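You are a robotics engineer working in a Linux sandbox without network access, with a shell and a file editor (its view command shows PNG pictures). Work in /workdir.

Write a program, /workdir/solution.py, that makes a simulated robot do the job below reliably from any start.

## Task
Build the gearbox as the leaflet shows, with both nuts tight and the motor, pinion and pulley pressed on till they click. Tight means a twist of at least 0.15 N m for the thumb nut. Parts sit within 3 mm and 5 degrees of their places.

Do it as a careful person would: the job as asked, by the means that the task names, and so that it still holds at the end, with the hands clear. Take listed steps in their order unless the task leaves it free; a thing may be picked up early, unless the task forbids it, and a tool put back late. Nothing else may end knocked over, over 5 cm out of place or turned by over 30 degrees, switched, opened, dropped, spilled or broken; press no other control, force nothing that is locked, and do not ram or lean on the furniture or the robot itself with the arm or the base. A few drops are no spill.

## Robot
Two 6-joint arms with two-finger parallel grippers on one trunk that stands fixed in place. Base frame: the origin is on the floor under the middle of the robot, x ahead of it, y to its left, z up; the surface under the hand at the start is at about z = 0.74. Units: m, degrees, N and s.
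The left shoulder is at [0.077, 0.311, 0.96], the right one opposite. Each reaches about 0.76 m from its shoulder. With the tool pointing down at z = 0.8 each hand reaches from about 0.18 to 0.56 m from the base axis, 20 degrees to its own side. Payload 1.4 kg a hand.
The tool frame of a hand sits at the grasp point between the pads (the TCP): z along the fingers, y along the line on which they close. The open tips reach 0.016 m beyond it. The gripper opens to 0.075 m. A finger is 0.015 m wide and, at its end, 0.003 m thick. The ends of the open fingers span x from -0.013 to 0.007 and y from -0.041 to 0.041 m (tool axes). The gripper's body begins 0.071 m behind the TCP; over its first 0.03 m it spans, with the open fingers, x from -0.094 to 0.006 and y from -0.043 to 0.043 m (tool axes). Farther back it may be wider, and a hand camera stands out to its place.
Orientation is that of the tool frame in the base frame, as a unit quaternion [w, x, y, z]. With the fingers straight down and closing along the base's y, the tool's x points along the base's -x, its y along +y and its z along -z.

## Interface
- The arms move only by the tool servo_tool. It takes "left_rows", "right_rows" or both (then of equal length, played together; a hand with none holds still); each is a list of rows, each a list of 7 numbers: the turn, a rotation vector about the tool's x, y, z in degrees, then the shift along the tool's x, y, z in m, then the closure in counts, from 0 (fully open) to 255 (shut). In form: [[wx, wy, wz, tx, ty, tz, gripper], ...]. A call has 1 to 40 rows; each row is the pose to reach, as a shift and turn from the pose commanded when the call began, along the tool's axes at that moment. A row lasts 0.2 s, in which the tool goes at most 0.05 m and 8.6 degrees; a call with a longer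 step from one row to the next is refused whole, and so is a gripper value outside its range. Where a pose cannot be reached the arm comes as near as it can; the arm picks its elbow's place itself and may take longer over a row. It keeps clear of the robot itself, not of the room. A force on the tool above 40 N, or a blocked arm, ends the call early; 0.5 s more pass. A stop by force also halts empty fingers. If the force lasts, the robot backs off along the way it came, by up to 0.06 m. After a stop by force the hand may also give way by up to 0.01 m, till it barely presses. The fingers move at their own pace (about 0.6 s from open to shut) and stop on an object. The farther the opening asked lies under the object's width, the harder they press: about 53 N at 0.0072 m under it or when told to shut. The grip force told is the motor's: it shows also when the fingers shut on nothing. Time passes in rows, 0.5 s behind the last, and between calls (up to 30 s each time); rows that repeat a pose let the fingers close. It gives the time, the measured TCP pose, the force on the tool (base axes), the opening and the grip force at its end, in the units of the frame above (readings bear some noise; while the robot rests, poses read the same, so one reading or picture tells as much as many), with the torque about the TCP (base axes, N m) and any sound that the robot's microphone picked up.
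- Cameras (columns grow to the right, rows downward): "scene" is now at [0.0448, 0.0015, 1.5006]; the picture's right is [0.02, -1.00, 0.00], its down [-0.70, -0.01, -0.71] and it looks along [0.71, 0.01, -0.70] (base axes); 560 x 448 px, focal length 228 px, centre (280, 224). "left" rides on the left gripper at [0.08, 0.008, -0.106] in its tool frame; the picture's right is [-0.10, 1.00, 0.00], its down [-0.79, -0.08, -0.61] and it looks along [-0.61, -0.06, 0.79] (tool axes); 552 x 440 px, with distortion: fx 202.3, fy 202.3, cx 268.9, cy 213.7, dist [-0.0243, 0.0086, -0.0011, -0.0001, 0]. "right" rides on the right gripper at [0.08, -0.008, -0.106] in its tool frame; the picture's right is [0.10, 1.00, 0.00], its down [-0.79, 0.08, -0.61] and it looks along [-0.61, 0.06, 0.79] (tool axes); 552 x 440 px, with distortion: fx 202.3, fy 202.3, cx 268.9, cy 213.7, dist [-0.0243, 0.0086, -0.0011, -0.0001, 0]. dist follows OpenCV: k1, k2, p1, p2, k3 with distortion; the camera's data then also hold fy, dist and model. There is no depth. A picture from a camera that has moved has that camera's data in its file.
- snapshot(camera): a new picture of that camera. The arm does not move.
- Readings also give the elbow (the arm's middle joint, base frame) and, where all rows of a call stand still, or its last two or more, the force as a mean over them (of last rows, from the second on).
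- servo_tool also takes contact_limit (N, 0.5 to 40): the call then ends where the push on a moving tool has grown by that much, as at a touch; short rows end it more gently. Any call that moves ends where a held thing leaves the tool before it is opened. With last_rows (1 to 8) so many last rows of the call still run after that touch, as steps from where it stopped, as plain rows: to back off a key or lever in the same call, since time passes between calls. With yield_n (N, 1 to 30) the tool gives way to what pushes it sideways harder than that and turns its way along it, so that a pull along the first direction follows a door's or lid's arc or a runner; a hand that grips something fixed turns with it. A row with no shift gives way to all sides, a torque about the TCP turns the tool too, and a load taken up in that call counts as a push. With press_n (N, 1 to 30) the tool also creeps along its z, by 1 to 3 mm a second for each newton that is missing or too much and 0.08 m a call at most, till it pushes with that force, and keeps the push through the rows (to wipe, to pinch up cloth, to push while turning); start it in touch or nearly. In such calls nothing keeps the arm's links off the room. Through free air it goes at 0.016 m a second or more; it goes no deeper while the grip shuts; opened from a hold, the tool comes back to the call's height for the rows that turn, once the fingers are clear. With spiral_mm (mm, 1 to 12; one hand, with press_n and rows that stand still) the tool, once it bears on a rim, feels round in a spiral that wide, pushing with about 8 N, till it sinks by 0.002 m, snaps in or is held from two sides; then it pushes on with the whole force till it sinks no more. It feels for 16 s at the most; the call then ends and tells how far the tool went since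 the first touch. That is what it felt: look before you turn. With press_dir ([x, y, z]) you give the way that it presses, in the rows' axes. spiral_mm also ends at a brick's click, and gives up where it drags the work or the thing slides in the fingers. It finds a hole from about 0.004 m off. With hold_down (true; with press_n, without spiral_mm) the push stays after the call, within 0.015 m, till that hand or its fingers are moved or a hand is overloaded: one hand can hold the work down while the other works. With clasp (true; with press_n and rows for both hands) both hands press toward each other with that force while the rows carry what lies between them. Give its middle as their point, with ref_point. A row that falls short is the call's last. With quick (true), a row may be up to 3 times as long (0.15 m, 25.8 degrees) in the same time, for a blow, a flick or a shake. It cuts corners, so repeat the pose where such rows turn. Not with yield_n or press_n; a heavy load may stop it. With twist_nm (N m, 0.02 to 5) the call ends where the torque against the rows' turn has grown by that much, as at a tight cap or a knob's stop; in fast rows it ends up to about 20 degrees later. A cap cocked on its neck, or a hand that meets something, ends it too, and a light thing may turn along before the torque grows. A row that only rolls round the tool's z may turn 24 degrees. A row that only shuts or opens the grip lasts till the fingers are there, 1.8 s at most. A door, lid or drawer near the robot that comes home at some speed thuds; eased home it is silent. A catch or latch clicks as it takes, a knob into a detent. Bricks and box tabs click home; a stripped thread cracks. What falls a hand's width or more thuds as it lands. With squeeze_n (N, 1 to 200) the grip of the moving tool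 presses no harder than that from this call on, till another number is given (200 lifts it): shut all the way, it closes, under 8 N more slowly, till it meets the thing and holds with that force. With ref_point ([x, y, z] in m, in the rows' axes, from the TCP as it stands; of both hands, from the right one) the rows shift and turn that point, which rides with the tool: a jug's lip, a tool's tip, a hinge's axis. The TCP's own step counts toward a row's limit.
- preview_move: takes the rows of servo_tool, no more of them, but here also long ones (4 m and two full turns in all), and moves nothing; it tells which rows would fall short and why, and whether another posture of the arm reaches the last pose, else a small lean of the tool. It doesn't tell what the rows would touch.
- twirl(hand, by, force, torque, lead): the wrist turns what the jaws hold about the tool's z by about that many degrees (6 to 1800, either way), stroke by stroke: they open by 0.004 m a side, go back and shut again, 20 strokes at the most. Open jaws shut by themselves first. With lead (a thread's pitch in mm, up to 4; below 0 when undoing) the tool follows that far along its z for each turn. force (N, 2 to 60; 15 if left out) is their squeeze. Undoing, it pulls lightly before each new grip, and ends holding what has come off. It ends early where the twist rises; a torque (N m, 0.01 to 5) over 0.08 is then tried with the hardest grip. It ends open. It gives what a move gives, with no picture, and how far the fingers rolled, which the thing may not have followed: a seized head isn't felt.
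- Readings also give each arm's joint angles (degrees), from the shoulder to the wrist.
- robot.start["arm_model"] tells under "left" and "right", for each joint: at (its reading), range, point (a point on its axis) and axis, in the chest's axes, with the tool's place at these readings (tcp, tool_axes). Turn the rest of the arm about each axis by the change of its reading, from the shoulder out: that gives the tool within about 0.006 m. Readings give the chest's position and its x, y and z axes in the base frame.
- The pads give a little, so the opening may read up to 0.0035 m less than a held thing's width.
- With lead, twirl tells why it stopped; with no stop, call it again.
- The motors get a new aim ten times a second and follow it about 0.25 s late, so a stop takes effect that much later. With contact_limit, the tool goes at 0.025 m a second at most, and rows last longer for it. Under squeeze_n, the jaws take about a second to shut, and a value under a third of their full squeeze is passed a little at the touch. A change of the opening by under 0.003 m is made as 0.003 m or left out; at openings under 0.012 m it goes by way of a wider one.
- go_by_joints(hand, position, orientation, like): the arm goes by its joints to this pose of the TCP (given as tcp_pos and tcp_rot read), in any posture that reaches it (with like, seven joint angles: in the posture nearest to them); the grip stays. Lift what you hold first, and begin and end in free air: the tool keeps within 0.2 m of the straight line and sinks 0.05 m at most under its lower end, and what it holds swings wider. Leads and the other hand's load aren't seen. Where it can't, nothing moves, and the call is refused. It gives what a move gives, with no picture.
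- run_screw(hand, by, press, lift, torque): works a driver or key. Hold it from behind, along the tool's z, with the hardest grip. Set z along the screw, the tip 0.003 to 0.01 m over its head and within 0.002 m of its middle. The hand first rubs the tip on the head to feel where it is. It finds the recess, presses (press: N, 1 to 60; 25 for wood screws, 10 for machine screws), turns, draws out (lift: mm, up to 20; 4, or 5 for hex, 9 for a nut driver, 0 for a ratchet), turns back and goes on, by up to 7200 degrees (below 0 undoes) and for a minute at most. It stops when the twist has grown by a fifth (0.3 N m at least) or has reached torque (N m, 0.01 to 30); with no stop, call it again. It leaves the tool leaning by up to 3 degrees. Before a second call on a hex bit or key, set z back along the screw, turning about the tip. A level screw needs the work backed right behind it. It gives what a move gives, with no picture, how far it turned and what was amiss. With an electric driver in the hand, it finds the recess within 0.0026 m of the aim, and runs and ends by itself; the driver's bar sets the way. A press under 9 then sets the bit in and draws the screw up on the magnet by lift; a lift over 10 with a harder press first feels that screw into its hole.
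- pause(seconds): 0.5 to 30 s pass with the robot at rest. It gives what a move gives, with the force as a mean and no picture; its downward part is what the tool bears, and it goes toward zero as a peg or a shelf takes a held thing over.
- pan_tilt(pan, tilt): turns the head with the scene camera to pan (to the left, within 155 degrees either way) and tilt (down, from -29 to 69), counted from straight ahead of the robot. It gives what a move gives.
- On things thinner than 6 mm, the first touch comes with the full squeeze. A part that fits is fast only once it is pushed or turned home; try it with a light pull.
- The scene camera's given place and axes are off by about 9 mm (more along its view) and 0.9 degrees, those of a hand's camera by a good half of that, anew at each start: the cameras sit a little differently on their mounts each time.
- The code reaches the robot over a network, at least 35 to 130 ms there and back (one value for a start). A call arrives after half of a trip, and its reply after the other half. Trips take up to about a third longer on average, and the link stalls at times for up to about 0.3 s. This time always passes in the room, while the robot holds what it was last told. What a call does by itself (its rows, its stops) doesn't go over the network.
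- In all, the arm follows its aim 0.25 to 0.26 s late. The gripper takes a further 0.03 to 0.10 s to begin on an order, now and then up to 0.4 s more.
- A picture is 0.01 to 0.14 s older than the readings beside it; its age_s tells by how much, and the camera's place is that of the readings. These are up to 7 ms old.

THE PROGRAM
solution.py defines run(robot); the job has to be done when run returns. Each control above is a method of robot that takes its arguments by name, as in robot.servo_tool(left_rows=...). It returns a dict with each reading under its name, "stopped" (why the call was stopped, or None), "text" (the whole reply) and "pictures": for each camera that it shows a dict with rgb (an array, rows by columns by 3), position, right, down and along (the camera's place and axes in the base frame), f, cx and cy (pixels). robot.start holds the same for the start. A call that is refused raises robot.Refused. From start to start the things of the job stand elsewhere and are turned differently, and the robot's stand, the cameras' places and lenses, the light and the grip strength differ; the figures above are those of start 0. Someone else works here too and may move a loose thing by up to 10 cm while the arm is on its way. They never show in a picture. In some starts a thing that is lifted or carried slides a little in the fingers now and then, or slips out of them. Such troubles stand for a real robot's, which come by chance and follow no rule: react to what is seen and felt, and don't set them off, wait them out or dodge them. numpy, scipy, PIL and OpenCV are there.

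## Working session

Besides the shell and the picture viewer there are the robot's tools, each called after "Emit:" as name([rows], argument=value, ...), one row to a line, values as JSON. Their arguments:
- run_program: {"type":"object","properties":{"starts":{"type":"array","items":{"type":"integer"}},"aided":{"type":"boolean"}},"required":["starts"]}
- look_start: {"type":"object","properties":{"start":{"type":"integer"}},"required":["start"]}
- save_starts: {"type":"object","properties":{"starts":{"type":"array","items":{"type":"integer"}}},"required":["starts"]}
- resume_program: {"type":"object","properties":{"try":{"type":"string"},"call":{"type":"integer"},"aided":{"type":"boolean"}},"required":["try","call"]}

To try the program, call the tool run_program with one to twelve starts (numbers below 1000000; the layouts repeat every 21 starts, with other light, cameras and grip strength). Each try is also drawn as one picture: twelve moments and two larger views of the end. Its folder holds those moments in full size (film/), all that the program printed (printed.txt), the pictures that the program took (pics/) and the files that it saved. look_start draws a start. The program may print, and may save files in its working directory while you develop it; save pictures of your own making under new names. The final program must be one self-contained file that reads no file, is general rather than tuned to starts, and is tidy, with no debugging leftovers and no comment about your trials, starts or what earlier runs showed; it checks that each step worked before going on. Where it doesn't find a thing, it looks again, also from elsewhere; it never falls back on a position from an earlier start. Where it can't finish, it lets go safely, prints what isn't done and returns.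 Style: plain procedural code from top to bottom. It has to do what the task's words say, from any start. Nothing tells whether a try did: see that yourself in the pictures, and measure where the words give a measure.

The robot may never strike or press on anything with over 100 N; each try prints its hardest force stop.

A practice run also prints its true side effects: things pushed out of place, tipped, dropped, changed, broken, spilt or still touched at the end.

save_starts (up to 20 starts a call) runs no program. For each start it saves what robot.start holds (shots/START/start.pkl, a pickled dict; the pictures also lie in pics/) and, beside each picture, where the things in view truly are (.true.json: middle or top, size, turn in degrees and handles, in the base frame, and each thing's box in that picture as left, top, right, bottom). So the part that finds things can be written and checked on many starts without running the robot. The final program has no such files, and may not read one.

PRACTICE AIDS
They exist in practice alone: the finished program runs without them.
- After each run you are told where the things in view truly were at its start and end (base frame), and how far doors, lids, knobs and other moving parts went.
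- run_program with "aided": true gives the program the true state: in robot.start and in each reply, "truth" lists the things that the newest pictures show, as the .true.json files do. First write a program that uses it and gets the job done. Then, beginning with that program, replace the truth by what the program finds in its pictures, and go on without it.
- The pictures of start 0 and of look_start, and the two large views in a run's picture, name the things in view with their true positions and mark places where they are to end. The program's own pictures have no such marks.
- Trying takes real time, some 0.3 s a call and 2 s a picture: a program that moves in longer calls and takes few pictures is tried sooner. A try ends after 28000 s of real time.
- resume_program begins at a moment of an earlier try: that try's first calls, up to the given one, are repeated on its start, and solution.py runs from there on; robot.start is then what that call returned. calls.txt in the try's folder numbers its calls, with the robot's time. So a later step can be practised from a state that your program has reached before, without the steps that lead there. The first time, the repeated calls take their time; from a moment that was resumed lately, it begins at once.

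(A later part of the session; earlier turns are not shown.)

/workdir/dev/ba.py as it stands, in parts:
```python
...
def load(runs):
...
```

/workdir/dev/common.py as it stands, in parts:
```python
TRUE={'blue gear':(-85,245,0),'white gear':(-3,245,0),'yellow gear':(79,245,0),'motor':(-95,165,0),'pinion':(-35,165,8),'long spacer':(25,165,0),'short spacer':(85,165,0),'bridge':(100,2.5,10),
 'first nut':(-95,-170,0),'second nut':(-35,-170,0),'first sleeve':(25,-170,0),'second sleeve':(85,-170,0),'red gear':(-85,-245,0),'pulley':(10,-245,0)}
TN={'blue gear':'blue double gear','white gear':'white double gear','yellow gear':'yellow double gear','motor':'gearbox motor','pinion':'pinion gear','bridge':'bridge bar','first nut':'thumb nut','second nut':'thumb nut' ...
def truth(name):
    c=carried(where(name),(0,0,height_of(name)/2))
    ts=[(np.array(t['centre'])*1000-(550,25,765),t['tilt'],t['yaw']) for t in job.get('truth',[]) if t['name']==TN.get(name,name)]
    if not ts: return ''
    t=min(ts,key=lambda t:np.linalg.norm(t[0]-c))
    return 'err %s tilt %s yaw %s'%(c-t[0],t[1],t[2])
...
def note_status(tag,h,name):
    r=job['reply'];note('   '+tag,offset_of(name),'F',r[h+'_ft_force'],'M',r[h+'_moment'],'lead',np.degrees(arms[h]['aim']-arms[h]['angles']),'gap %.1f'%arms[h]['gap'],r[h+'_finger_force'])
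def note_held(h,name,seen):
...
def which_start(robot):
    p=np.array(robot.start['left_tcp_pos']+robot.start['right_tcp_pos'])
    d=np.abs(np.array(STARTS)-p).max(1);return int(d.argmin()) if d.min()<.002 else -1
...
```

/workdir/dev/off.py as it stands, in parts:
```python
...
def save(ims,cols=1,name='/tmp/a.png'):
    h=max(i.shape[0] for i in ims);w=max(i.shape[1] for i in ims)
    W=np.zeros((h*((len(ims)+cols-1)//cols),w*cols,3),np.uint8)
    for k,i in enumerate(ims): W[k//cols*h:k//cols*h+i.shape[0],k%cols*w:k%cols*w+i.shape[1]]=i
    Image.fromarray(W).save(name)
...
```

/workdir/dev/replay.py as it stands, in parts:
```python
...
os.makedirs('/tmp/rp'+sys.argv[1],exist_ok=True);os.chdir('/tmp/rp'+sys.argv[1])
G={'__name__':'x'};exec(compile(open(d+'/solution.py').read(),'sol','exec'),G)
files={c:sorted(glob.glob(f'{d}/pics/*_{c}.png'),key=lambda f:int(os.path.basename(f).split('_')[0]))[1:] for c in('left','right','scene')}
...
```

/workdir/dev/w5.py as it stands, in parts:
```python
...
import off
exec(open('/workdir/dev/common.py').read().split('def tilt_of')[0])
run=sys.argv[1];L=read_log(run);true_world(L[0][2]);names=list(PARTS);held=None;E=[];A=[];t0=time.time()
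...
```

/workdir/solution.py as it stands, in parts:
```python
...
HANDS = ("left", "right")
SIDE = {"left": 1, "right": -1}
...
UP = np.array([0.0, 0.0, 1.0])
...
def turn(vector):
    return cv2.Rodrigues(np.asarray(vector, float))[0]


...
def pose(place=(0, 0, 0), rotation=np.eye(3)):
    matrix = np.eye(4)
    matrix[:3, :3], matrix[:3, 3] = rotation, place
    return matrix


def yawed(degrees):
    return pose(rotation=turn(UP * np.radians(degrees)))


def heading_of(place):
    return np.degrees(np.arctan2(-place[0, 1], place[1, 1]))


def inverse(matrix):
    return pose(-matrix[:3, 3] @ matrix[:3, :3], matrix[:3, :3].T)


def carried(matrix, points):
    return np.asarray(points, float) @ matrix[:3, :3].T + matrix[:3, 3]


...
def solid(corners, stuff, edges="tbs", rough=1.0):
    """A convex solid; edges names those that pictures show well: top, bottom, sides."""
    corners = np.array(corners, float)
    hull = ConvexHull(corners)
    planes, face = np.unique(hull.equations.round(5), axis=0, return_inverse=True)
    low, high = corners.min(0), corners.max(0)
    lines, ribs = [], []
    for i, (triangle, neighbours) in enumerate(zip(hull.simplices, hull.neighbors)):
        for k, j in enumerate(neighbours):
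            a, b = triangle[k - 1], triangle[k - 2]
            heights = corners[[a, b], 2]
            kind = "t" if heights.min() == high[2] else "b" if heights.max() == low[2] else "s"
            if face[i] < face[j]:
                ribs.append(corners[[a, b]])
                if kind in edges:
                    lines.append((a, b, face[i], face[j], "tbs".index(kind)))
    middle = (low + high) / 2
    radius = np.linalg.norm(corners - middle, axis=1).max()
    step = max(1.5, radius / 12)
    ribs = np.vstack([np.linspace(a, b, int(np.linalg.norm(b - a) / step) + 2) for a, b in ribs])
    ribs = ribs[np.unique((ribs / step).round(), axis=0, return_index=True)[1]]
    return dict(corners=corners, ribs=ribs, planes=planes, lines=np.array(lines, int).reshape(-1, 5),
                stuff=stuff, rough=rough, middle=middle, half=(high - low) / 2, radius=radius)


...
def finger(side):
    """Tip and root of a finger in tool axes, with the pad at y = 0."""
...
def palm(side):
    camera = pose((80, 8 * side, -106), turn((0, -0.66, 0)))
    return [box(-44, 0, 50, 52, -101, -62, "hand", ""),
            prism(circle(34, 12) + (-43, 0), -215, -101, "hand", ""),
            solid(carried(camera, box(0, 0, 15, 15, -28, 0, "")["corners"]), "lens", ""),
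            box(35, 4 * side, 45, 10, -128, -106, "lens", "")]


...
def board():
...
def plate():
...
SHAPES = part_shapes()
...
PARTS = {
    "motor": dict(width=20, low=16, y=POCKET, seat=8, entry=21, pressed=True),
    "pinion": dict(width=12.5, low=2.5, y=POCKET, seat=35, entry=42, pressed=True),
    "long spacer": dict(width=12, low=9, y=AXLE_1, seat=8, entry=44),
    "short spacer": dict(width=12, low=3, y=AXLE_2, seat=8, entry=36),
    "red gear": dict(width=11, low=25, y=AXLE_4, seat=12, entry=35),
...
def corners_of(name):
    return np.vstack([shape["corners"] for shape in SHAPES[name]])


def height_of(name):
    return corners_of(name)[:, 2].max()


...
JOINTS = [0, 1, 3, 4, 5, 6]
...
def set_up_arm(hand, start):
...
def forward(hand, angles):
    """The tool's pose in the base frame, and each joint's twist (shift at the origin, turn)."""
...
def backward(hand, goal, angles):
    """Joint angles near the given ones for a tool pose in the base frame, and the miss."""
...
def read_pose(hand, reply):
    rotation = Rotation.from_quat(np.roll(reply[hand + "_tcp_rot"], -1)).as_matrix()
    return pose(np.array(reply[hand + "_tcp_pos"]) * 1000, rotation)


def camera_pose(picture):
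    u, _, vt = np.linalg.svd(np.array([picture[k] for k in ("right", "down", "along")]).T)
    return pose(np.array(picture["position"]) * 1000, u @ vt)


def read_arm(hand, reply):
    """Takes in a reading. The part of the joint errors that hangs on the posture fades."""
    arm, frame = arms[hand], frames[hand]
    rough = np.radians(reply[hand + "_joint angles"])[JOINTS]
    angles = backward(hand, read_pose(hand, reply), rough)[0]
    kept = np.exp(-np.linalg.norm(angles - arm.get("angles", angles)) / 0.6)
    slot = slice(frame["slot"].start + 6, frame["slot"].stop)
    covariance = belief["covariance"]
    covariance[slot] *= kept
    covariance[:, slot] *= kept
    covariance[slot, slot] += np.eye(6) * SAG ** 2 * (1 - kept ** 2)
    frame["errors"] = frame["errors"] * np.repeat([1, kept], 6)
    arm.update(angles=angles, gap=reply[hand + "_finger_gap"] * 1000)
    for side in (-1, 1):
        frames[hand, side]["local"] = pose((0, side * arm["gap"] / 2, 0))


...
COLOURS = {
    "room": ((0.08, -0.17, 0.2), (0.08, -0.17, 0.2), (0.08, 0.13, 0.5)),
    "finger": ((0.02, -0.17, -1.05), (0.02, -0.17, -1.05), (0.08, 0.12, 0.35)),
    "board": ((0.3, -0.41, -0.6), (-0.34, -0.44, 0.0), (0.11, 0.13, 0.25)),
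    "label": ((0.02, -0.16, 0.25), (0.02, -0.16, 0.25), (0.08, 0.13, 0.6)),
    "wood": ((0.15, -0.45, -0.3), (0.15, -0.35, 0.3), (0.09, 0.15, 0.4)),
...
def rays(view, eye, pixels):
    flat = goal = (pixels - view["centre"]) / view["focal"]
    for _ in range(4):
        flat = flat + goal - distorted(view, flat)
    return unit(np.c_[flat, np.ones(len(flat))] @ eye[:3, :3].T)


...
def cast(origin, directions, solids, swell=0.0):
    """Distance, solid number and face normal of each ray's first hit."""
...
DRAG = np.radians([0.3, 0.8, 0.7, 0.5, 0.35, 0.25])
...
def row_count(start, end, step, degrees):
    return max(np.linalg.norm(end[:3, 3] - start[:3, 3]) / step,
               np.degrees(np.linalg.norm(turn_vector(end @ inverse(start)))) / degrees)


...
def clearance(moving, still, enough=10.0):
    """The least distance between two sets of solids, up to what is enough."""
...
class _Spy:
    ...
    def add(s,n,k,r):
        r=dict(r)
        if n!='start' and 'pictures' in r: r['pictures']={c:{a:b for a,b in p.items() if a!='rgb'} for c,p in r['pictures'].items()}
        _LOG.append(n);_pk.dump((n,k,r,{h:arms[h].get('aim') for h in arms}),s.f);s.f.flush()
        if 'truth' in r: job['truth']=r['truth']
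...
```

```bash
cd /workdir/dev; cat > mock.py <<'E'
# mock.py START [trouble ...] : runs /workdir/solution.py on a crude kinematic stand-in, to catch errors in the logic
import os,sys
os.environ['SRC']='a-f'
import numpy as np,pickle,glob,cv2,time
from PIL import Image
src=''.join(open(f).read() for f in sorted(glob.glob('/workdir/src/[a-f]_*.py')));exec(src)
exec(open('/workdir/dev/common.py').read().split('def truth')[0])
k=int(sys.argv[1]);TR=sys.argv[2:];rng=np.random.default_rng(k)
start=pickle.load(open(f'/workdir/shots/{k}/start.pkl','rb'));B=pose((-550,-25,-765))
P={n:pose(TRUE[n]) for n in TRUE};PL=pose((-5,2.5,0));held={};clicked=set()
A={}
for h in HANDS:
    set_up_arm(h,start);q=backward(h,read_pose(h,start),np.radians(start[h+'_joint angles'])[JOINTS])[0]
    m=inverse(read_pose(h,start))@camera_pose(start['pictures'][h])
    A[h]=dict(q=q,aim=q.copy(),err=np.radians(rng.normal(0,1.3,6)),gap=75.,mount=m,tm=m@pose(rng.normal(0,2,3),turn(np.radians(rng.normal(0,.3,3)))))
def tool(h): return B@forward(h,A[h]['q']+A[h]['err'])[0]
def seatp(n): return PL@pose((0,PARTS[n]['y'],PARTS[n]['seat']))
def pin_of(n):
    return seatp(n) if 'nut' not in n and 'sleeve' not in n else min((seatp(m) for m in PARTS if m[-3:]==n[-3:]),key=lambda s:np.linalg.norm(s[:2,3]-P[n][:2,3]))
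def rgb(stuff,top):
    a,b,l=COLOURS.get(stuff,COLOURS['finger'])[top];v=np.exp([a,0,b]);v=v/v.mean()*115*np.exp(l);return np.clip(v-12,0,255)
def render(pic,eye):
    v=dict(focal=np.array([pic['f'],pic.get('fy',pic['f'])]),centre=np.array([pic['cx'],pic['cy']]),lens=np.array(pic.get('dist',np.zeros(5)),float))
    sol=[('b',pose(),s) for s in BO]+[('p',PL,s) for s in PLS]+[(n,P[n],s) for n in P for s in SHAPES[n]]
    for h in HANDS:
        T=tool(h);sol+=[(h,T,s) for s in PALM[h]]+[(h,T@pose((0,sd*A[h]['gap']/2,0)),s) for sd in(-1,1) for s in FI[sd]]
    H,W=pic['rgb'].shape[:2];key=(H,W,pic['f'])
    if key not in RAYS: RAYS[key]=rays(v,pose(),np.argwhere(np.ones((H,W)))[:,::-1]*1.)
    d,hit,nor=cast(eye[:3,3],RAYS[key]@eye[:3,:3].T,sol)
    tab=np.array([[rgb(s['stuff'],t) for t in(0,1)] for _,_,s in sol]+[[rgb('room',0)]*2])
    im=tab[hit,(nor[:,2]>.7)*1].reshape(H,W,3)
    return np.clip(cv2.GaussianBlur(im,(0,0),.7)+rng.normal(0,1.5,im.shape),0,255).astype(np.uint8)
RAYS={};BO=board();PLS=plate();PALM={h:palm(SIDE[h]) for h in HANDS};FI={s:finger(s) for s in(-1,1)}
S=dict(clock=0,heard=None,on={},z={})
def drop(n,lying=False):
    s=pin_of(n)
    if S['on'].get(n):
        z=S['z'].get(n,s[2,3]) if 'nut' in n else s[2,3] if n in clicked or not PARTS[n].get('pressed') else P[n][2,3]
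        P[n]=pose((*s[:2,3],z))@yawed(heading_of(P[n]));return
    R=P[n][:3,:3];yaw=heading_of(P[n])
    rest=pose(rotation=turn((np.pi/2,0,0))) if lying or R[2,2]<.6 else pose()
    if R[2,2]<.6: yaw=np.degrees(np.arctan2(R[0,2],-R[1,2]))
    if R[2,2]<-.6: rest=pose(rotation=turn((np.pi,0,0)))
    x,y=P[n][:2,3];g=8 if abs(x+5)<35 and abs(y-2.5)<107 else 10 if n=='bridge' and abs(x-100)<14 else 0
    P[n]=pose((x,y,g-carried(rest,corners_of(n))[:,2].min()))@yawed(yaw)@rest
def step(h,goal,closure):
    a=A[h];a['aim']=backward(h,goal,a['aim'])[0]
    a['q']=np.clip(a['q'],a['aim']-DRAG,a['aim']+DRAG);want=75*(1-closure/255);stop=None
    if h in held:
        n,loc=held[h];T=tool(h)@loc;s=pin_of(n);off=T[:3,3]-s[:3,3];ent=PARTS[n]['entry'];fix=np.zeros(3)
        if T[2,3]>ent+.2: S['on'][n]=False
        if T[2,3]<ent and np.hypot(*off[:2])<.8: S['on'][n]=True
        if S['on'].get(n):
            fix[:2]=-off[:2];floor=s[2,3]
            if PARTS[n].get('pressed') and n not in clicked:
                if T[2,3]<floor-2.5: clicked.add(n);S['heard']='snap'
                else: floor+=3
            if 'nut' in n:
                dy=(heading_of(T)-heading_of(P[n])+180)%360-180
                S['z'][n]=floor=np.clip(S['z'].get(n,ent-3)+dy/360*3,s[2,3],ent-3);fix[2]=floor-T[2,3]
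            else: fix[2]=max(0,floor-T[2,3])
        elif np.hypot(*off[:2])<6: fix[2]=max(0,ent-T[2,3])
        else: fix[2]=max(0,-carried(T,corners_of(n))[:,2].min())
        if fix.any(): a['q']=backward(h,inverse(B)@pose(fix)@tool(h),a['q']+a['err'])[0]-a['err']
        P[n]=tool(h)@loc
        far=np.linalg.norm(P[n][:2,3]-S['from'][:2])
        for t in list(TR):
            kind,who=t.split(':')[:2]
            if who==n and far>30 and kind in('slide','drop','topple','flip'):
                TR.remove(t);print('MOCK',t)
                if kind=='slide': held[h]=n,pose((2,0,3),turn((0,.14,0)))@loc
                else:
                    del held[h];a['gap']=0;stop='the held thing left the tool'
                    if kind=='flip': P[n]=P[n]@pose(rotation=turn((np.pi,0,0)))
                    if len(t.split(':'))>2: x,y,yaw=eval(t.split(':')[2]);P[n]=pose((x,y,0))@yawed(yaw)@(pose(rotation=turn((np.pi,0,0))) if kind=='flip' else pose())
                    drop(n,kind=='topple')
        if h in held and want>a['gap']+1: del held[h];drop(n)
    if h not in held:
        T=tool(h)
        if want<a['gap']:
            for n in P:
                c=carried(inverse(T)@P[n],np.vstack([s['ribs'] for s in SHAPES[n]]+[np.linspace(s['corners'],s['corners']*(1,1,0)+UP*s['middle'][2],4).reshape(-1,3) for s in SHAPES[n]]))
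                m=(c[:,2]<16)&(c[:,2]>-6)&(c[:,0]<7)&(c[:,0]>-4.3-(16-c[:,2])*.9)&(abs(c[:,1])<a['gap']/2+1)
                if m.sum()>1 and np.ptp(c[m,1])>max(want,4):
                    loc=inverse(T)@P[n];loc[1,3]-=(c[m,1].max()+c[m,1].min())/2;held[h]=n,loc;a['gap']=np.ptp(c[m,1])-1.5;S['from']=P[n][:3,3].copy();break
        if h not in held: a['gap']=want
        for t in list(TR):
            kind,who=t.split(':')[:2]
            if kind=='move' and np.linalg.norm(T[:3,3]-P[who][:3,3])<70:
                TR.remove(t);print('MOCK',t);x,y,yaw=eval(t.split(':')[2]);P[who]=pose((x,y,0))@yawed(yaw);drop(who)
    # collisions of the hand
    T=tool(h);hs=[(h,T,s) for s in PALM[h]]+[(h,T@pose((0,sd*(a['gap']/2+1),0)),s) for sd in(-1,1) for s in FI[sd]]
    if T[2,3]<110:
        rest=[('b',pose(),s) for s in BO]+[('p',PL,s) for s in PLS]+[(n,P[n],s) for n in P for s in SHAPES[n] if n!=held.get(h,[0])[0]]
        c=clearance(hs,rest,0)
        if c<-.7: print('MOCK hit %s %.1f'%(h,c),{x[0] for x in rest if clearance(hs,[x],0)<-.7},'at %.0f'%S['clock'])
    return stop
def reply(stop=None,pics={}):
    r=dict(clock=S['clock'],stopped=stop,text='',pictures=pics)
    if S['heard']: r['heard']=S['heard'];S['heard']=None
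    for h in HANDS:
        T=forward(h,A[h]['q'])[0]
        r.update({h+'_tcp_pos':(T[:3,3]/1000).tolist(),h+'_tcp_rot':np.roll(Rotation.from_matrix(T[:3,:3]).as_quat(),1).tolist(),h+'_ft_force':[0,0,0],h+'_moment':[0,0,0],h+'_finger_gap':A[h]['gap']/1000,h+'_finger_force':0,h+'_joint angles':np.degrees(np.insert(A[h]['q'],2,0)).tolist()})
    if pics: r['truth']=[dict(name=TN.get(n,n),centre=((carried(P[n],(0,0,height_of(n)/2))+(550,25,765))/1000).tolist(),tilt=round(np.degrees(np.arccos(min(1,P[n][2,2])))),yaw=round(heading_of(P[n]))) for n in P]
    return r
class R:
    class Refused(Exception):pass
    start=start
    def pan_tilt(s,**k): return reply()
    def pause(s,**k): return reply()
    def go_by_joints(s,hand,position,orientation,like):
        a=A[hand];a['aim']=np.radians(like)[JOINTS];step(hand,forward(hand,a['aim'])[0],255*(1-a['gap']/75)+30*(hand in held));S['clock']+=2;return reply()
    def servo_tool(s,**k):
        stop=None;c0={h:forward(h,A[h]['aim'])[0] for h in HANDS}
        rows={h:k[h+'_rows'] for h in HANDS if h+'_rows' in k};n=len(list(rows.values())[0]);assert 1<=n<=40
        for i in range(n):
            for h in rows:
                w=rows[h][i];g=c0[h]@pose(np.array(w[3:6])*1000,turn(np.radians(w[:3])));assert 0<=w[6]<=255
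                u=rows[h][i-1] if i else [0]*7;assert row_count(pose(np.array(u[3:6])*1000,turn(np.radians(u[:3]))),inverse(c0[h])@g,50,8.6)<=(3 if k.get('quick') else 1)
                stop=stop or step(h,g,w[6])
            S['clock']+=.2
            if stop: break
        S['clock']+=.5;return reply(stop)
    def snapshot(s,camera):
        pic=dict(start['pictures'][camera])
        if camera=='scene': eye=B@camera_pose(pic)
        else:
            T=forward(camera,A[camera]['q'])[0]@A[camera]['mount'];eye=tool(camera)@A[camera]['tm']
            pic.update(position=(T[:3,3]/1000).tolist(),right=T[:3,0].tolist(),down=T[:3,1].tolist(),along=T[:3,2].tolist())
        pic['rgb']=render(pic,eye);Image.fromarray(pic['rgb']).save('last_%s.png'%camera);return reply(None,{camera:pic})
os.makedirs(f'/tmp/mock{k}',exist_ok=True);os.chdir(f'/tmp/mock{k}')
G={'__name__':'x'};exec(compile(open('/workdir/solution.py').read(),'/workdir/solution.py','exec'),G)
t=time.time();G['run'](R());print('clock %.0f real %.0f'%(S['clock'],time.time()-t))
for n in P: print(n,(P[n][:3,3]-pin_of(n)[:3,3]).round(1),end='; ')
E
export OMP_NUM_THREADS=1; (timeout 560 python3 mock.py 1 > /tmp/m1.txt 2>&1 &  timeout 560 python3 mock.py 4 > /tmp/m4.txt 2>&1; wait); cat /tmp/m1.txt /tmp/m4.txt; cut -c1-200 /tmp/mock1/dev.txt | head -150
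```

```text
MOCK hit right -5.8 {'p'} at 44
MOCK hit right -6.0 {'p'} at 44
MOCK hit right -6.3 {'p'} at 45
MOCK hit right -2.6 {'p'} at 45
MOCK hit left -0.9 {'p'} at 90
MOCK hit left -2.1 {'p'} at 90
MOCK hit left -2.0 {'p'} at 90
MOCK hit left -1.8 {'p'} at 90
MOCK hit left -1.6 {'p'} at 91
MOCK hit left -2.1 {'p'} at 91
MOCK hit left -2.1 {'p'} at 91
MOCK hit left -1.1 {'p'} at 91
MOCK hit left -2.0 {'p'} at 91
MOCK hit left -1.1 {'p'} at 92
MOCK hit left -1.0 {'p'} at 92
MOCK hit left -1.6 {'p'} at 92
MOCK hit left -1.6 {'p'} at 92
MOCK hit left -3.9 {'p'} at 93
MOCK hit left -4.0 {'b', 'p'} at 93
MOCK hit left -3.9 {'b', 'p'} at 93
MOCK hit left -3.8 {'b', 'p'} at 94
MOCK hit left -3.8 {'b', 'p'} at 94
MOCK hit left -4.6 {'b', 'p'} at 94
MOCK hit left -3.8 {'p'} at 94
MOCK hit left -3.7 {'p'} at 94
MOCK hit left -3.9 {'b', 'p'} at 95
MOCK hit left -4.0 {'b', 'p'} at 95
MOCK hit left -3.8 {'p'} at 95
MOCK hit left -3.8 {'p'} at 95
MOCK hit left -3.9 {'p'} at 95
MOCK hit left -3.8 {'p'} at 96
MOCK hit left -2.5 {'p'} at 96
MOCK hit left -2.5 {'p'} at 96
MOCK hit left -0.9 {'p'} at 106
MOCK hit left -2.0 {'p'} at 107
MOCK hit left -2.0 {'p'} at 107
MOCK hit left -1.8 {'p'} at 107
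MOCK hit left -1.5 {'p'} at 107
MOCK hit left -2.0 {'p'} at 107
MOCK hit left -2.1 {'p'} at 108
MOCK hit left -1.1 {'p'} at 108
MOCK hit left -1.9 {'p'} at 108
MOCK hit left -1.0 {'p'} at 108
MOCK hit left -1.0 {'p'} at 108
MOCK hit left -1.6 {'p'} at 109
MOCK hit left -1.6 {'p'} at 109
MOCK hit left -3.9 {'p'} at 109
MOCK hit left -4.0 {'b', 'p'} at 110
MOCK hit left -3.9 {'b', 'p'} at 110
MOCK hit left -3.8 {'b', 'p'} at 110
MOCK hit left -3.8 {'b', 'p'} at 110
MOCK hit left -4.6 {'b', 'p'} at 110
MOCK hit left -3.8 {'p'} at 111
MOCK hit left -3.7 {'p'} at 111
MOCK hit left -3.9 {'b', 'p'} at 111
MOCK hit left -4.0 {'b', 'p'} at 111
MOCK hit left -3.8 {'p'} at 111
MOCK hit left -3.8 {'p'} at 112
MOCK hit left -3.9 {'p'} at 112
MOCK hit left -3.8 {'p'} at 113
MOCK hit left -2.5 {'p'} at 113
MOCK hit left -2.5 {'p'} at 113
MOCK hit left -0.9 {'p'} at 123
MOCK hit left -2.0 {'p'} at 123
MOCK hit left -2.0 {'p'} at 123
MOCK hit left -1.8 {'p'} at 123
MOCK hit left -1.5 {'p'} at 124
MOCK hit left -2.0 {'p'} at 124
MOCK hit left -2.1 {'p'} at 124
MOCK hit left -1.1 {'p'} at 124
MOCK hit left -1.9 {'p'} at 124
MOCK hit left -1.0 {'p'} at 125
MOCK hit left -1.0 {'p'} at 125
MOCK hit left -1.6 {'p'} at 125
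MOCK hit left -1.6 {'p'} at 125
MOCK hit left -3.9 {'p'} at 126
MOCK hit left -4.0 {'b', 'p'} at 126
MOCK hit left -3.9 {'b', 'p'} at 126
MOCK hit left -3.8 {'b', 'p'} at 127
MOCK hit left -3.8 {'b', 'p'} at 127
MOCK hit left -4.6 {'b', 'p'} at 127
MOCK hit left -3.8 {'p'} at 127
MOCK hit left -3.7 {'p'} at 127
MOCK hit left -3.9 {'b', 'p'} at 128
MOCK hit left -4.0 {'b', 'p'} at 128
MOCK hit left -3.8 {'p'} at 128
MOCK hit left -3.8 {'p'} at 128
MOCK hit left -3.9 {'p'} at 128
MOCK hit left -3.8 {'p'} at 129
MOCK hit left -2.5 {'p'} at 129
MOCK hit left -2.5 {'p'} at 129
MOCK hit left -0.9 {'p'} at 142
MOCK hit left -2.0 {'p'} at 142
MOCK hit left -2.0 {'p'} at 143
MOCK hit left -1.7 {'p'} at 143
MOCK hit left -1.5 {'p'} at 143
MOCK hit left -2.0 {'p'} at 143
MOCK hit left -2.1 {'p'} at 143
MOCK hit left -1.1 {'p'} at 144
MOCK hit left -1.9 {'p'} at 144
MOCK hit left -1.0 {'p'} at 144
MOCK hit left -1.0 {'p'} at 144
MOCK hit left -1.6 {'p'} at 144
MOCK hit left -1.6 {'p'} at 145
MOCK hit left -3.9 {'p'} at 145
MOCK hit left -4.0 {'b', 'p'} at 145
MOCK hit left -3.9 {'b', 'p'} at 146
MOCK hit left -3.8 {'b', 'p'} at 146
MOCK hit left -3.8 {'b', 'p'} at 146
MOCK hit left -4.6 {'b', 'p'} at 146
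MOCK hit left -3.8 {'p'} at 146
MOCK hit left -3.7 {'p'} at 147
MOCK hit left -3.9 {'b', 'p'} at 147
MOCK hit left -4.0 {'b', 'p'} at 147
MOCK hit left -3.8 {'p'} at 147
MOCK hit left -3.7 {'p'} at 147
MOCK hit left -3.9 {'p'} at 148
MOCK hit left -3.8 {'p'} at 148
MOCK hit left -2.5 {'p'} at 149
MOCK hit left -2.5 {'p'} at 149
MOCK hit left -0.9 {'p'} at 159
MOCK hit left -2.0 {'p'} at 159
MOCK hit left -2.0 {'p'} at 159
MOCK hit left -1.7 {'p'} at 159
MOCK hit left -1.5 {'p'} at 159
MOCK hit left -2.0 {'p'} at 160
MOCK hit left -2.1 {'p'} at 160
MOCK hit left -1.1 {'p'} at 160
MOCK hit left -1.9 {'p'} at 160
MOCK hit left -1.0 {'p'} at 160
MOCK hit left -1.0 {'p'} at 161
MOCK hit left -1.6 {'p'} at 161
MOCK hit left -1.6 {'p'} at 161
MOCK hit left -3.9 {'p'} at 162
MOCK hit left -4.0 {'b', 'p'} at 162
MOCK hit left -3.9 {'b', 'p'} at 162
MOCK hit left -3.8 {'b', 'p'} at 162
MOCK hit left -3.8 {'b', 'p'} at 162
MOCK hit left -4.6 {'b', 'p'} at 163
MOCK hit left -3.8 {'p'} at 163
MOCK hit left -3.7 {'p'} at 163
MOCK hit left -3.9 {'b', 'p'} at 163
MOCK hit left -4.0 {'b', 'p'} at 163
MOCK hit left -3.8 {'p'} at 164
MOCK hit left -3.8 {'p'} at 164
MOCK hit left -3.9 {'p'} at 164
MOCK hit left -3.8 {'p'} at 165
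MOCK hit left -2.5 {'p'} at 165
MOCK hit left -2.5 {'p'} at 165
MOCK hit left -0.9 {'p'} at 175
MOCK hit left -2.0 {'p'} at 175
MOCK hit left -2.0 {'p'} at 175
MOCK hit left -1.8 {'p'} at 176
MOCK hit left -1.5 {'p'} at 176
MOCK hit left -2.0 {'p'} at 176
MOCK hit left -2.1 {'p'} at 176
MOCK hit left -1.1 {'p'} at 176
MOCK hit left -1.9 {'p'} at 177
MOCK hit left -1.0 {'p'} at 177
MOCK hit left -1.0 {'p'} at 177
MOCK hit left -1.6 {'p'} at 177
MOCK hit left -1.6 {'p'} at 177
MOCK hit left -3.8 {'p'} at 178
MOCK hit left -4.0 {'b', 'p'} at 178
MOCK hit left -3.9 {'b', 'p'} at 179
MOCK hit left -3.8 {'b', 'p'} at 179
MOCK hit left -3.7 {'b', 'p'} at 179
MOCK hit left -4.6 {'b', 'p'} at 179
MOCK hit left -3.8 {'p'} at 179
MOCK hit left -3.8 {'p'} at 180
MOCK hit left -3.9 {'b', 'p'} at 180
MOCK hit left -4.0 {'b', 'p'} at 180
MOCK hit left -3.8 {'p'} at 180
MOCK hit left -3.8 {'p'} at 180
MOCK hit left -3.9 {'p'} at 181
MOCK hit left -3.8 {'p'} at 181
MOCK hit left -2.5 {'p'} at 181
MOCK hit left -2.5 {'p'} at 182
clock 184 real 70
blue gear [-80. 258. -11.]; white gear [  2. 204. -27.]; yellow gear [ 84. 230. -19.]; motor [-90. 100.  -8.]; pinion [-30. 100. -27.]; long spacer [ 30. 124.  -8.]; short spacer [ 90. 150.  -8.]; bridge [-0.1  0.  23.1]; first nut [-90. -80. -53.]; second nut [-30. -80. -53.]; first sleeve [0. 0. 0.]; second sleeve [0. 0. 0.]; red gear [ -80. -202.  -12.]; pulley [  15. -202.  -54.]; MOCK hit left -3.3 {'p'} at 43
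MOCK hit left -3.1 {'p'} at 44
MOCK hit left -1.9 {'p'} at 44
MOCK hit left -6.6 {'motor', 'p', 'pinion', 'long spacer'} at 85
MOCK hit left -6.1 {'motor', 'p', 'pinion', 'long spacer'} at 86
MOCK hit left -5.1 {'motor', 'p', 'pinion', 'long spacer'} at 86
MOCK hit left -3.5 {'motor', 'pinion', 'long spacer'} at 86
MOCK hit left -1.9 {'pinion', 'long spacer'} at 87
MOCK hit left -12.2 {'b', 'p', 'long spacer'} at 105
MOCK hit left -10.1 {'b', 'p', 'long spacer'} at 106
MOCK hit left -5.6 {'b', 'p', 'long spacer'} at 106
MOCK hit left -3.9 {'p'} at 106
MOCK hit left -6.5 {'motor', 'pinion'} at 112
MOCK hit left -3.8 {'pinion'} at 112
MOCK hit right -2.2 {'red gear'} at 129
MOCK hit left -5.9 {'b', 'p', 'blue gear'} at 151
MOCK hit left -4.2 {'b', 'p', 'blue gear'} at 152
MOCK hit left -3.9 {'p', 'blue gear'} at 152
MOCK hit left -2.2 {'blue gear'} at 152
MOCK hit left -1.9 {'blue gear'} at 153
MOCK hit left -2.4 {'blue gear'} at 153
MOCK hit left -2.4 {'blue gear'} at 153
MOCK hit left -3.9 {'yellow gear', 'p', 'pinion'} at 173
MOCK hit left -3.4 {'yellow gear', 'p', 'pinion'} at 174
MOCK hit left -2.6 {'yellow gear'} at 174
MOCK hit left -2.3 {'yellow gear'} at 174
MOCK hit left -2.1 {'yellow gear'} at 174
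MOCK hit left -2.4 {'yellow gear'} at 175
MOCK hit left -2.1 {'yellow gear'} at 175
MOCK hit left -2.7 {'motor', 'white gear', 'p'} at 194
MOCK hit left -2.8 {'motor', 'white gear', 'p', 'pinion'} at 195
MOCK hit left -2.6 {'white gear'} at 195
MOCK hit left -2.3 {'white gear'} at 195
MOCK hit left -2.4 {'white gear'} at 196
MOCK hit left -1.6 {'white gear'} at 196
MOCK hit left -1.2 {'white gear'} at 196
clock 219 real 103
blue gear [0. 0. 0.]; white gear [0. 0. 0.]; yellow gear [0. 0. 0.]; motor [0. 0. 0.]; pinion [0. 0. 0.]; long spacer [0. 0. 0.]; short spacer [0. 0. 0.]; bridge [105.   0. -38.]; first nut [-90. -80. -53.]; second nut [-30. -80. -53.]; first sleeve [ 30. -80.  -8.]; second sleeve [ 90. -80.  -8.]; red gear [0. 0. 0.]; pulley [0. 0. 0.]; [1 0 0] start 1
[15 16 6] search bridge [101.   2.  10.] -0.0 0.4298668136691978
[15 16 6] search red gear [ -85. -245.    0.] -0.0 0.6589541287343348
[15 16 7] search blue gear [-84. 244.   0.] -0.0 0.6523561249962382
[15 16 7] search yellow gear [ 79. 245.   0.] -0.0 0.6408967230396743
[15 16 8] search pulley [  10. -245.    0.] -0.0 0.5268254907655495
[15 16 8] search white gear [ -3. 245.   0.] -0.0 0.5929188018510929
[15 16 9] search first nut [ -35. -170.    0.] -0.0 0.5791109301222807
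[15 16 9] search first sleeve [  26. -170.    0.] -0.0 0.603469769740396
[15 16 10] search second nut [ -95. -170.    0.] -0.0 0.5367418557373455
[15 16 10] search second sleeve [  85. -170.    0.] -0.0 0.5278160365283803
[15 16 11] search motor [-94. 164.   0.] -14.999999999999998 0.2320858598192777
[15 16 12] search pinion [-34. 165.   8.] -0.0 0.4380508776356492
[15 16 12] search long spacer [ 25. 165.   0.] -0.0 0.6500158580316384
[15 16 13] search short spacer [ 86. 165.   0.] -0.0 0.3780905442179281
[19 23 16] search motor [-95. 164.   0.] -0.0 0.28312421716762376
[19 23 18] ===== first sleeve right 48 20.000000000000004 30
[21 29 18]    watch (array([-36.43, 235.35,  77.79]), np.float64(5.0))
[25 31 21]    settle [-0.06  0.04 -0.15]
[25 31 21] pick [  24.72 -170.06    0.  ] off [ 0.06 -0.04  0.15]
[26 32 21] gap 12.594691619473565 0
[30 37 22]    held [True, True] [ 1.    0.16 63.01] tilt [-0.24 -0.02] yaw 30.0 in hand [23.41  0.03 33.81] 47.8 err [-0.12 -0.07 -0.02] tilt 0 yaw 10
[30 37 22]    settle [-0.83 -0.15 -2.98]
[31 39 22]    settle [ 0. -0.  0.]
[32 40 22]    down [ 0.01  0.01 52.  ] F [0, 0, 0] M [0, 0, 0] lead [ 0.3   0.79  0.71 -0.5   0.35  0.25] gap 12.6 0
[33 44 22]    seat [ 0.06  0.05 -0.02] F [0, 0, 0] M [0, 0, 0] lead [ 0.   -1.45  8.06 -4.6  -0.27  0.  ] gap 12.6 0
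[35 44 24]    held [True, True] [ 0.06  0.04 -0.11] tilt [1.97 1.89] yaw 30.0 in hand [23.37  0.03 33.9 ] 47.7 err [-0.09 -0.03 -0.1 ] tilt 3 yaw 10
[39 46 25] LEFT first sleeve [True, True] [-0.02 -0.   -0.15] [0.31 0.07] clicks 0 err [ 0.04 -0.02 -0.15] tilt 0 yaw 10
[39 46 28] ===== second sleeve right 42 19.999999999999996 30
[41 53 28]    watch (array([-36.4 ,  50.41,  77.68]), np.float64(5.0))
[45 54 30]    settle [ 0.05 -0.06 -0.03]
[45 54 30] pick [  84.86 -170.      0.  ] off [-0.05  0.06  0.03]
[46 55 30] gap 12.59581711487581 0
[50 60 32]    held [True, True] [ 0.16  0.02 63.04] tilt [-0.02  0.06] yaw 30.0 in hand [21.68  0.02 34.94] 42.0 err [-0.1   0.   -0.09] tilt 0 yaw 10
[50 60 32]    settle [-0.15 -0.06 -3.04]
[51 61 32]    settle [ 0. -0. -0.]
[52 63 32]    down [-0.06  0.01 52.  ] F [0, 0, 0] M [0, 0, 0] lead [ 0.3   0.81  0.68 -0.49  0.35  0.25] gap 12.6 0
[53 66 32]    seat [-0.03  0.   -0.1 ] F [0, 0, 0] M [0, 0, 0] lead [ 0.   -0.1   4.25 -2.15  0.1  -0.  ] gap 12.6 0
[55 66 33]    held [True, True] [-0.01 -0.02 -0.17] tilt [2.04 0.97] yaw 30.0 in hand [21.73  0.02 34.99] 42.1 err [-0.03 -0.02 -0.18] tilt 2 yaw 10
[59 69 35] LEFT second sleeve [True, True] [-0.13 -0.08 -0.16] [0.76 0.35] clicks 0 err [ 0.1   0.01 -0.17] tilt 0 yaw 10
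[59 69 35] ===== bridge left 45 -89.99999999999999 -90
[61 76 35]    watch (array([  43.03, -178.34,   77.94]), np.float64(15.000000000000002))
[65 78 37]    settle [ 0.04  0.02 -0.03]
[65 78 37] pick [100.02   2.48  10.04] off [-0.04 -0.02  0.03]
[66 78 37] gap 20.886015151043853 0
[71 82 40]    held [True, True] [-0.11  0.12 23.05] tilt [0.05 0.01] yaw -0.0 in hand [ 3.64 -0.85 15.24] 45.0 err [ 0.05 -0.18 -0.11] tilt 0 yaw 0
[71 82 40]    settle [ 0.1  -0.12 -3.05]
[72 84 40]    settle [9.08 0.35 9.19]
[73 85 40]    settle [-0.   -0.01  0.  ]
[74 87 40]    down [ 3.09 -1.25 15.88] F [0, 0, 0] M [0, 0, 0] lead [-0.3   0.83 -0.1  -0.54 -0.35 -0.25] gap 20.9 0
[75 90 40]    wiggle [-14.72   9.44  -5.63] F [0, 0, 0] M [0, 0, 0] lead [ 0.02  0.33  0.23 -0.38  0.12  0.25] gap 20.9 0
[77 90 41]    held [True, True] [-14.76   9.44  -5.66] tilt [ 4.12 -2.49] yaw 0.5 in hand [ 3.67 -0.86 15.28] 45.0 err [ 0.07 -0.19 -0.16] tilt 5 yaw 0
[78 93 41]    wiggle [-14.28   9.24 -26.81] F [0, 0, 0] M [0, 0, 0] lead [ 0.04  0.19  0.52 -0.5   0.18  0.25] gap 20.9 0
[80 93 43]    held [True, True] [-14.31   9.35 -26.82] tilt [ 4.03 -2.47] yaw 0.5 in hand [ 3.76 -0.84 15.25] 45.1 err [ 0.07 -0.09 -0.19] tilt 5 yaw 0
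[81 96 43]    wiggle [-12.8    7.13 -42.36] F [0, 0, 0] M [0, 0, 0] lead [-0.05  0.66  0.7  -0.5   0.35  0.25] gap 20.9 0
[84 99 45]    held [True, True] [-0.01 -0.18 23.06] tilt [0.05 0.1 ] yaw 0.0 in hand [ 3.65 -0.83 15.25] 45.0 err [ 0.07 -0.2  -0.1 ] tilt 0 yaw 0
[84 99 45]    settle [-0.    0.16 -3.05]
[85 100 45]    settle [  0.46  -0.19 -12.47]
[86 102 45]    settle [ 0.   -0.01  0.  ]
[87 103 45]    down [ 3.08 -1.25 15.89] F [0, 0, 0] M [0, 0, 0] lead [-0.3   0.83 -0.1  -0.54 -0.35 -0.25] gap 20.9 0
[88 106 45]    wiggle [-14.74   9.45  -5.64] F [0, 0, 0] M [0, 0, 0] lead [ 0.02  0.33  0.22 -0.38  0.12  0.25] gap 20.9 0
[90 106 46]    held [True, True] [-14.76   9.44  -5.67] tilt [ 4.1  -2.49] yaw 0.5 in hand [ 3.66 -0.85 15.3 ] 45.0 err [ 0.09 -0.2  -0.16] tilt 5 yaw 0
[91 109 46]    wiggle [-14.29   9.24 -26.81] F [0, 0, 0] M [0, 0, 0] lead [ 0.04  0.19  0.51 -0.5   0.18  0.25] gap 20.9 0
[93 109 48]    held [True, True] [-14.33   9.38 -26.81] tilt [ 4.04 -2.47] yaw 0.5 in hand [ 3.75 -0.84 15.25] 45.1 err [ 0.08 -0.07 -0.17] tilt 5 yaw 0
[94 113 48]    wiggle [-12.81   7.13 -42.34] F [0, 0, 0] M [0, 0, 0] lead [-0.05  0.66  0.69 -0.5   0.35  0.25] gap 20.9 0
[97 115 49]    held [True, True] [-0.03 -0.19 23.06] tilt [0.04 0.11] yaw 0.0 in hand [ 3.62 -0.83 15.24] 45.0 err [ 0.06 -0.2  -0.09] tilt 0 yaw 0
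[97 115 49]    settle [ 0.02  0.16 -3.05]
[98 117 49]    settle [  0.46  -0.19 -12.47]
[99 118 49]    settle [ 0.   -0.01  0.  ]
[100 120 50]    down [ 3.08 -1.25 15.91] F [0, 0, 0] M [0, 0, 0] lead [-0.3   0.83 -0.1  -0.54 -0.35 -0.25] gap 20.9 0
[101 123 50]    wiggle [-14.74   9.45  -5.62] F [0, 0, 0] M [0, 0, 0] lead [ 0.02  0.33  0.22 -0.38  0.12  0.25] gap 20.9 0
[103 123 51]    held [True, True] [-14.74   9.44  -5.68] tilt [ 4.1 -2.5] yaw 0.5 in hand [ 3.67 -0.84 15.31] 45.0 err [ 0.11 -0.21 -0.17] tilt 5 yaw 0
[104 126 51]    wiggle [-14.3    9.24 -26.82] F [0, 0, 0] M [0, 0, 0] lead [ 0.04  0.19  0.51 -0.5   0.18  0.25] gap 20.9 0
[106 126 53]    held [True, True] [-14.35   9.4  -26.79] tilt [ 4.04 -2.47] yaw 0.5 in hand [ 3.75 -0.83 15.25] 45.1 err [ 0.08 -0.06 -0.16] tilt 5 yaw 0
[107 129 53]    wiggle [-12.81   7.13 -42.33] F [0, 0, 0] M [0, 0, 0] lead [-0.05  0.66  0.69 -0.5   0.35  0.25] gap 20.9 0
[108 132 53] FAILURE the bridge does not go on
[110 132 54] [{'name': 'bridge bar', 'centre': [0.5449105688185206, 0.027497328660728026, 0.8386363249501345], 'tilt': 0, 'yaw': 0}]
[115 135 56]    held [True, True] [-0.12 -0.19 23.14] tilt [0.02 0.1 ] yaw -0.0 in hand [ 3.6  -0.82 15.28] 45.0 err [ 0.09 -0.26 -0.12] tilt 0 yaw 0
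[115 135 56]    settle [ 0.11  0.16 -3.12]
[116 136 56]    settle [ 6.62 -3.5   8.97]
[117 138 56]    settle [ 0.   -0.02  0.  ]
[118 139 56]    down [ 3.08 -1.25 15.88] F [0, 0, 0] M [0, 0, 0] lead [-0.3   0.83 -0.11 -0.54 -0.35 -0.25] gap 20.9 0
[119 142 56]    wiggle [-14.74   9.45  -5.64] F [0, 0, 0] M [0, 0, 0] lead [ 0.02  0.34  0.22 -0.38  0.12  0.25] gap 20.9 0
[121 142 58]    held [True, True] [-14.75   9.5   -5.68] tilt [ 4.09 -2.53] yaw 0.5 in hand [ 3.67 -0.83 15.33] 45.0 err [ 0.11 -0.2  -0.18] tilt 5 yaw 0
[122 145 58]    wiggle [-14.3    9.24 -26.83] F [0, 0, 0] M [0, 0, 0] lead [ 0.04  0.19  0.51 -0.5   0.18  0.25] gap 20.9 0
[124 145 59]    held [True, True] [-14.35   9.38 -26.78] tilt [ 4.04 -2.46] yaw 0.5 in hand [ 3.73 -0.83 15.26] 45.1 err [ 0.08 -0.07 -0.15] tilt 5 yaw 0
[125 148 60]    wiggle [-12.81   7.13 -42.32] F [0, 0, 0] M [0, 0, 0] lead [-0.05  0.66  0.69 -0.5   0.35  0.25] gap 20.9 0
[128 151 61]    held [True, True] [-0.01 -0.18 23.05] tilt [0.04 0.1 ] yaw 0.0 in hand [ 3.6  -0.82 15.26] 45.0 err [ 0.09 -0.2  -0.08] tilt 0 yaw 0
[128 151 61]    settle [ 0.    0.16 -3.04]
[129 153 61]    settle [  0.45  -0.19 -12.48]
[130 154 61]    settle [ 0.   -0.01  0.  ]
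[131 155 61]    down [ 3.07 -1.25 15.91] F [0, 0, 0] M [0, 0, 0] lead [-0.3   0.84 -0.11 -0.54 -0.35 -0.25] gap 20.9 0
[132 159 61]    wiggle [-14.75   9.45  -5.61] F [0, 0, 0] M [0, 0, 0] lead [ 0.02  0.34  0.22 -0.38  0.12  0.25] gap 20.9 0
[134 159 63]    held [True, True] [-14.75   9.44  -5.67] tilt [ 4.09 -2.51] yaw 0.5 in hand [ 3.65 -0.83 15.34] 45.0 err [ 0.11 -0.2  -0.17] tilt 5 yaw 0
[135 162 63]    wiggle [-14.3    9.24 -26.81] F [0, 0, 0] M [0, 0, 0] lead [ 0.04  0.19  0.51 -0.49  0.18  0.25] gap 20.9 0
[137 162 64]    held [True, True] [-14.35   9.38 -26.77] tilt [ 4.05 -2.45] yaw 0.5 in hand [ 3.73 -0.82 15.26] 45.1 err [ 0.08 -0.06 -0.15] tilt 5 yaw 0
[138 165 64]    wiggle [-12.82   7.13 -42.32] F [0, 0, 0] M [0, 0, 0] lead [-0.05  0.66  0.69 -0.49  0.35  0.25] gap 20.9 0
[141 168 66]    held [True, True] [-0.02 -0.17 23.05] tilt [0.04 0.1 ] yaw 0.0 in hand [ 3.61 -0.82 15.24] 45.0 err [ 0.08 -0.19 -0.08] tilt 0 yaw 0
[141 168 66]    settle [ 0.01  0.14 -3.04]
[142 169 66]    settle [  0.45  -0.19 -12.48]
[143 171 66]    settle [ 0.   -0.01  0.01]
[144 172 66]    down [ 3.07 -1.25 15.91] F [0, 0, 0] M [0, 0, 0] lead [-0.3   0.84 -0.11 -0.54 -0.35 -0.25] gap 20.9 0
[145 175 66]    wiggle [-14.75   9.45  -5.6 ] F [0, 0, 0] M [0, 0, 0] lead [ 0.02  0.34  0.21 -0.38  0.12  0.25] gap 20.9 0
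[147 175 67]    held [True, True] [-14.75   9.43  -5.67] tilt [ 4.1 -2.5] yaw 0.5 in hand [ 3.65 -0.83 15.33] 45.0 err [ 0.11 -0.2  -0.17] tilt 5 yaw 0
[148 178 67]    wiggle [-14.31   9.25 -26.81] F [0, 0, 0] M [0, 0, 0] lead [ 0.04  0.19  0.5  -0.49  0.18  0.25] gap 20.9 0
[150 178 69]    held [True, True] [-14.35   9.38 -26.79] tilt [ 4.04 -2.47] yaw 0.5 in hand [ 3.74 -0.82 15.27] 45.1 err [ 0.09 -0.06 -0.17] tilt 5 yaw 0
[151 181 69]    wiggle [-12.83   7.14 -42.36] F [0, 0, 0] M [0, 0, 0] lead [-0.05  0.66  0.68 -0.49  0.35  0.25] gap 20.9 0
[152 184 69] FAILURE the bridge does not go on
[154 184 70] [{'name': 'bridge bar', 'centre': [0.5449053606688503, 0.027517518070934565, 0.8386494403456948], 'tilt': 0, 'yaw': 0}]
[154 184 70] Traceback (most recent call last):
  File "/workdir/solution.py", line 1566, in run
    for n in ('first sleeve','second sleeve','bridge'): do(n)
                                                        ~~^^^
  File "/workdir/solution.py", line 1560, in do
    raise Failure('gave up')
x.Failure: gave up

[154 184 70] {'go_by_joints': 0.002331000001504435, 'pan_tilt': 0.0003879099986079382, 'snapshot': 27.40082805299062, 'servo_tool': 3.028587533010068}
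```

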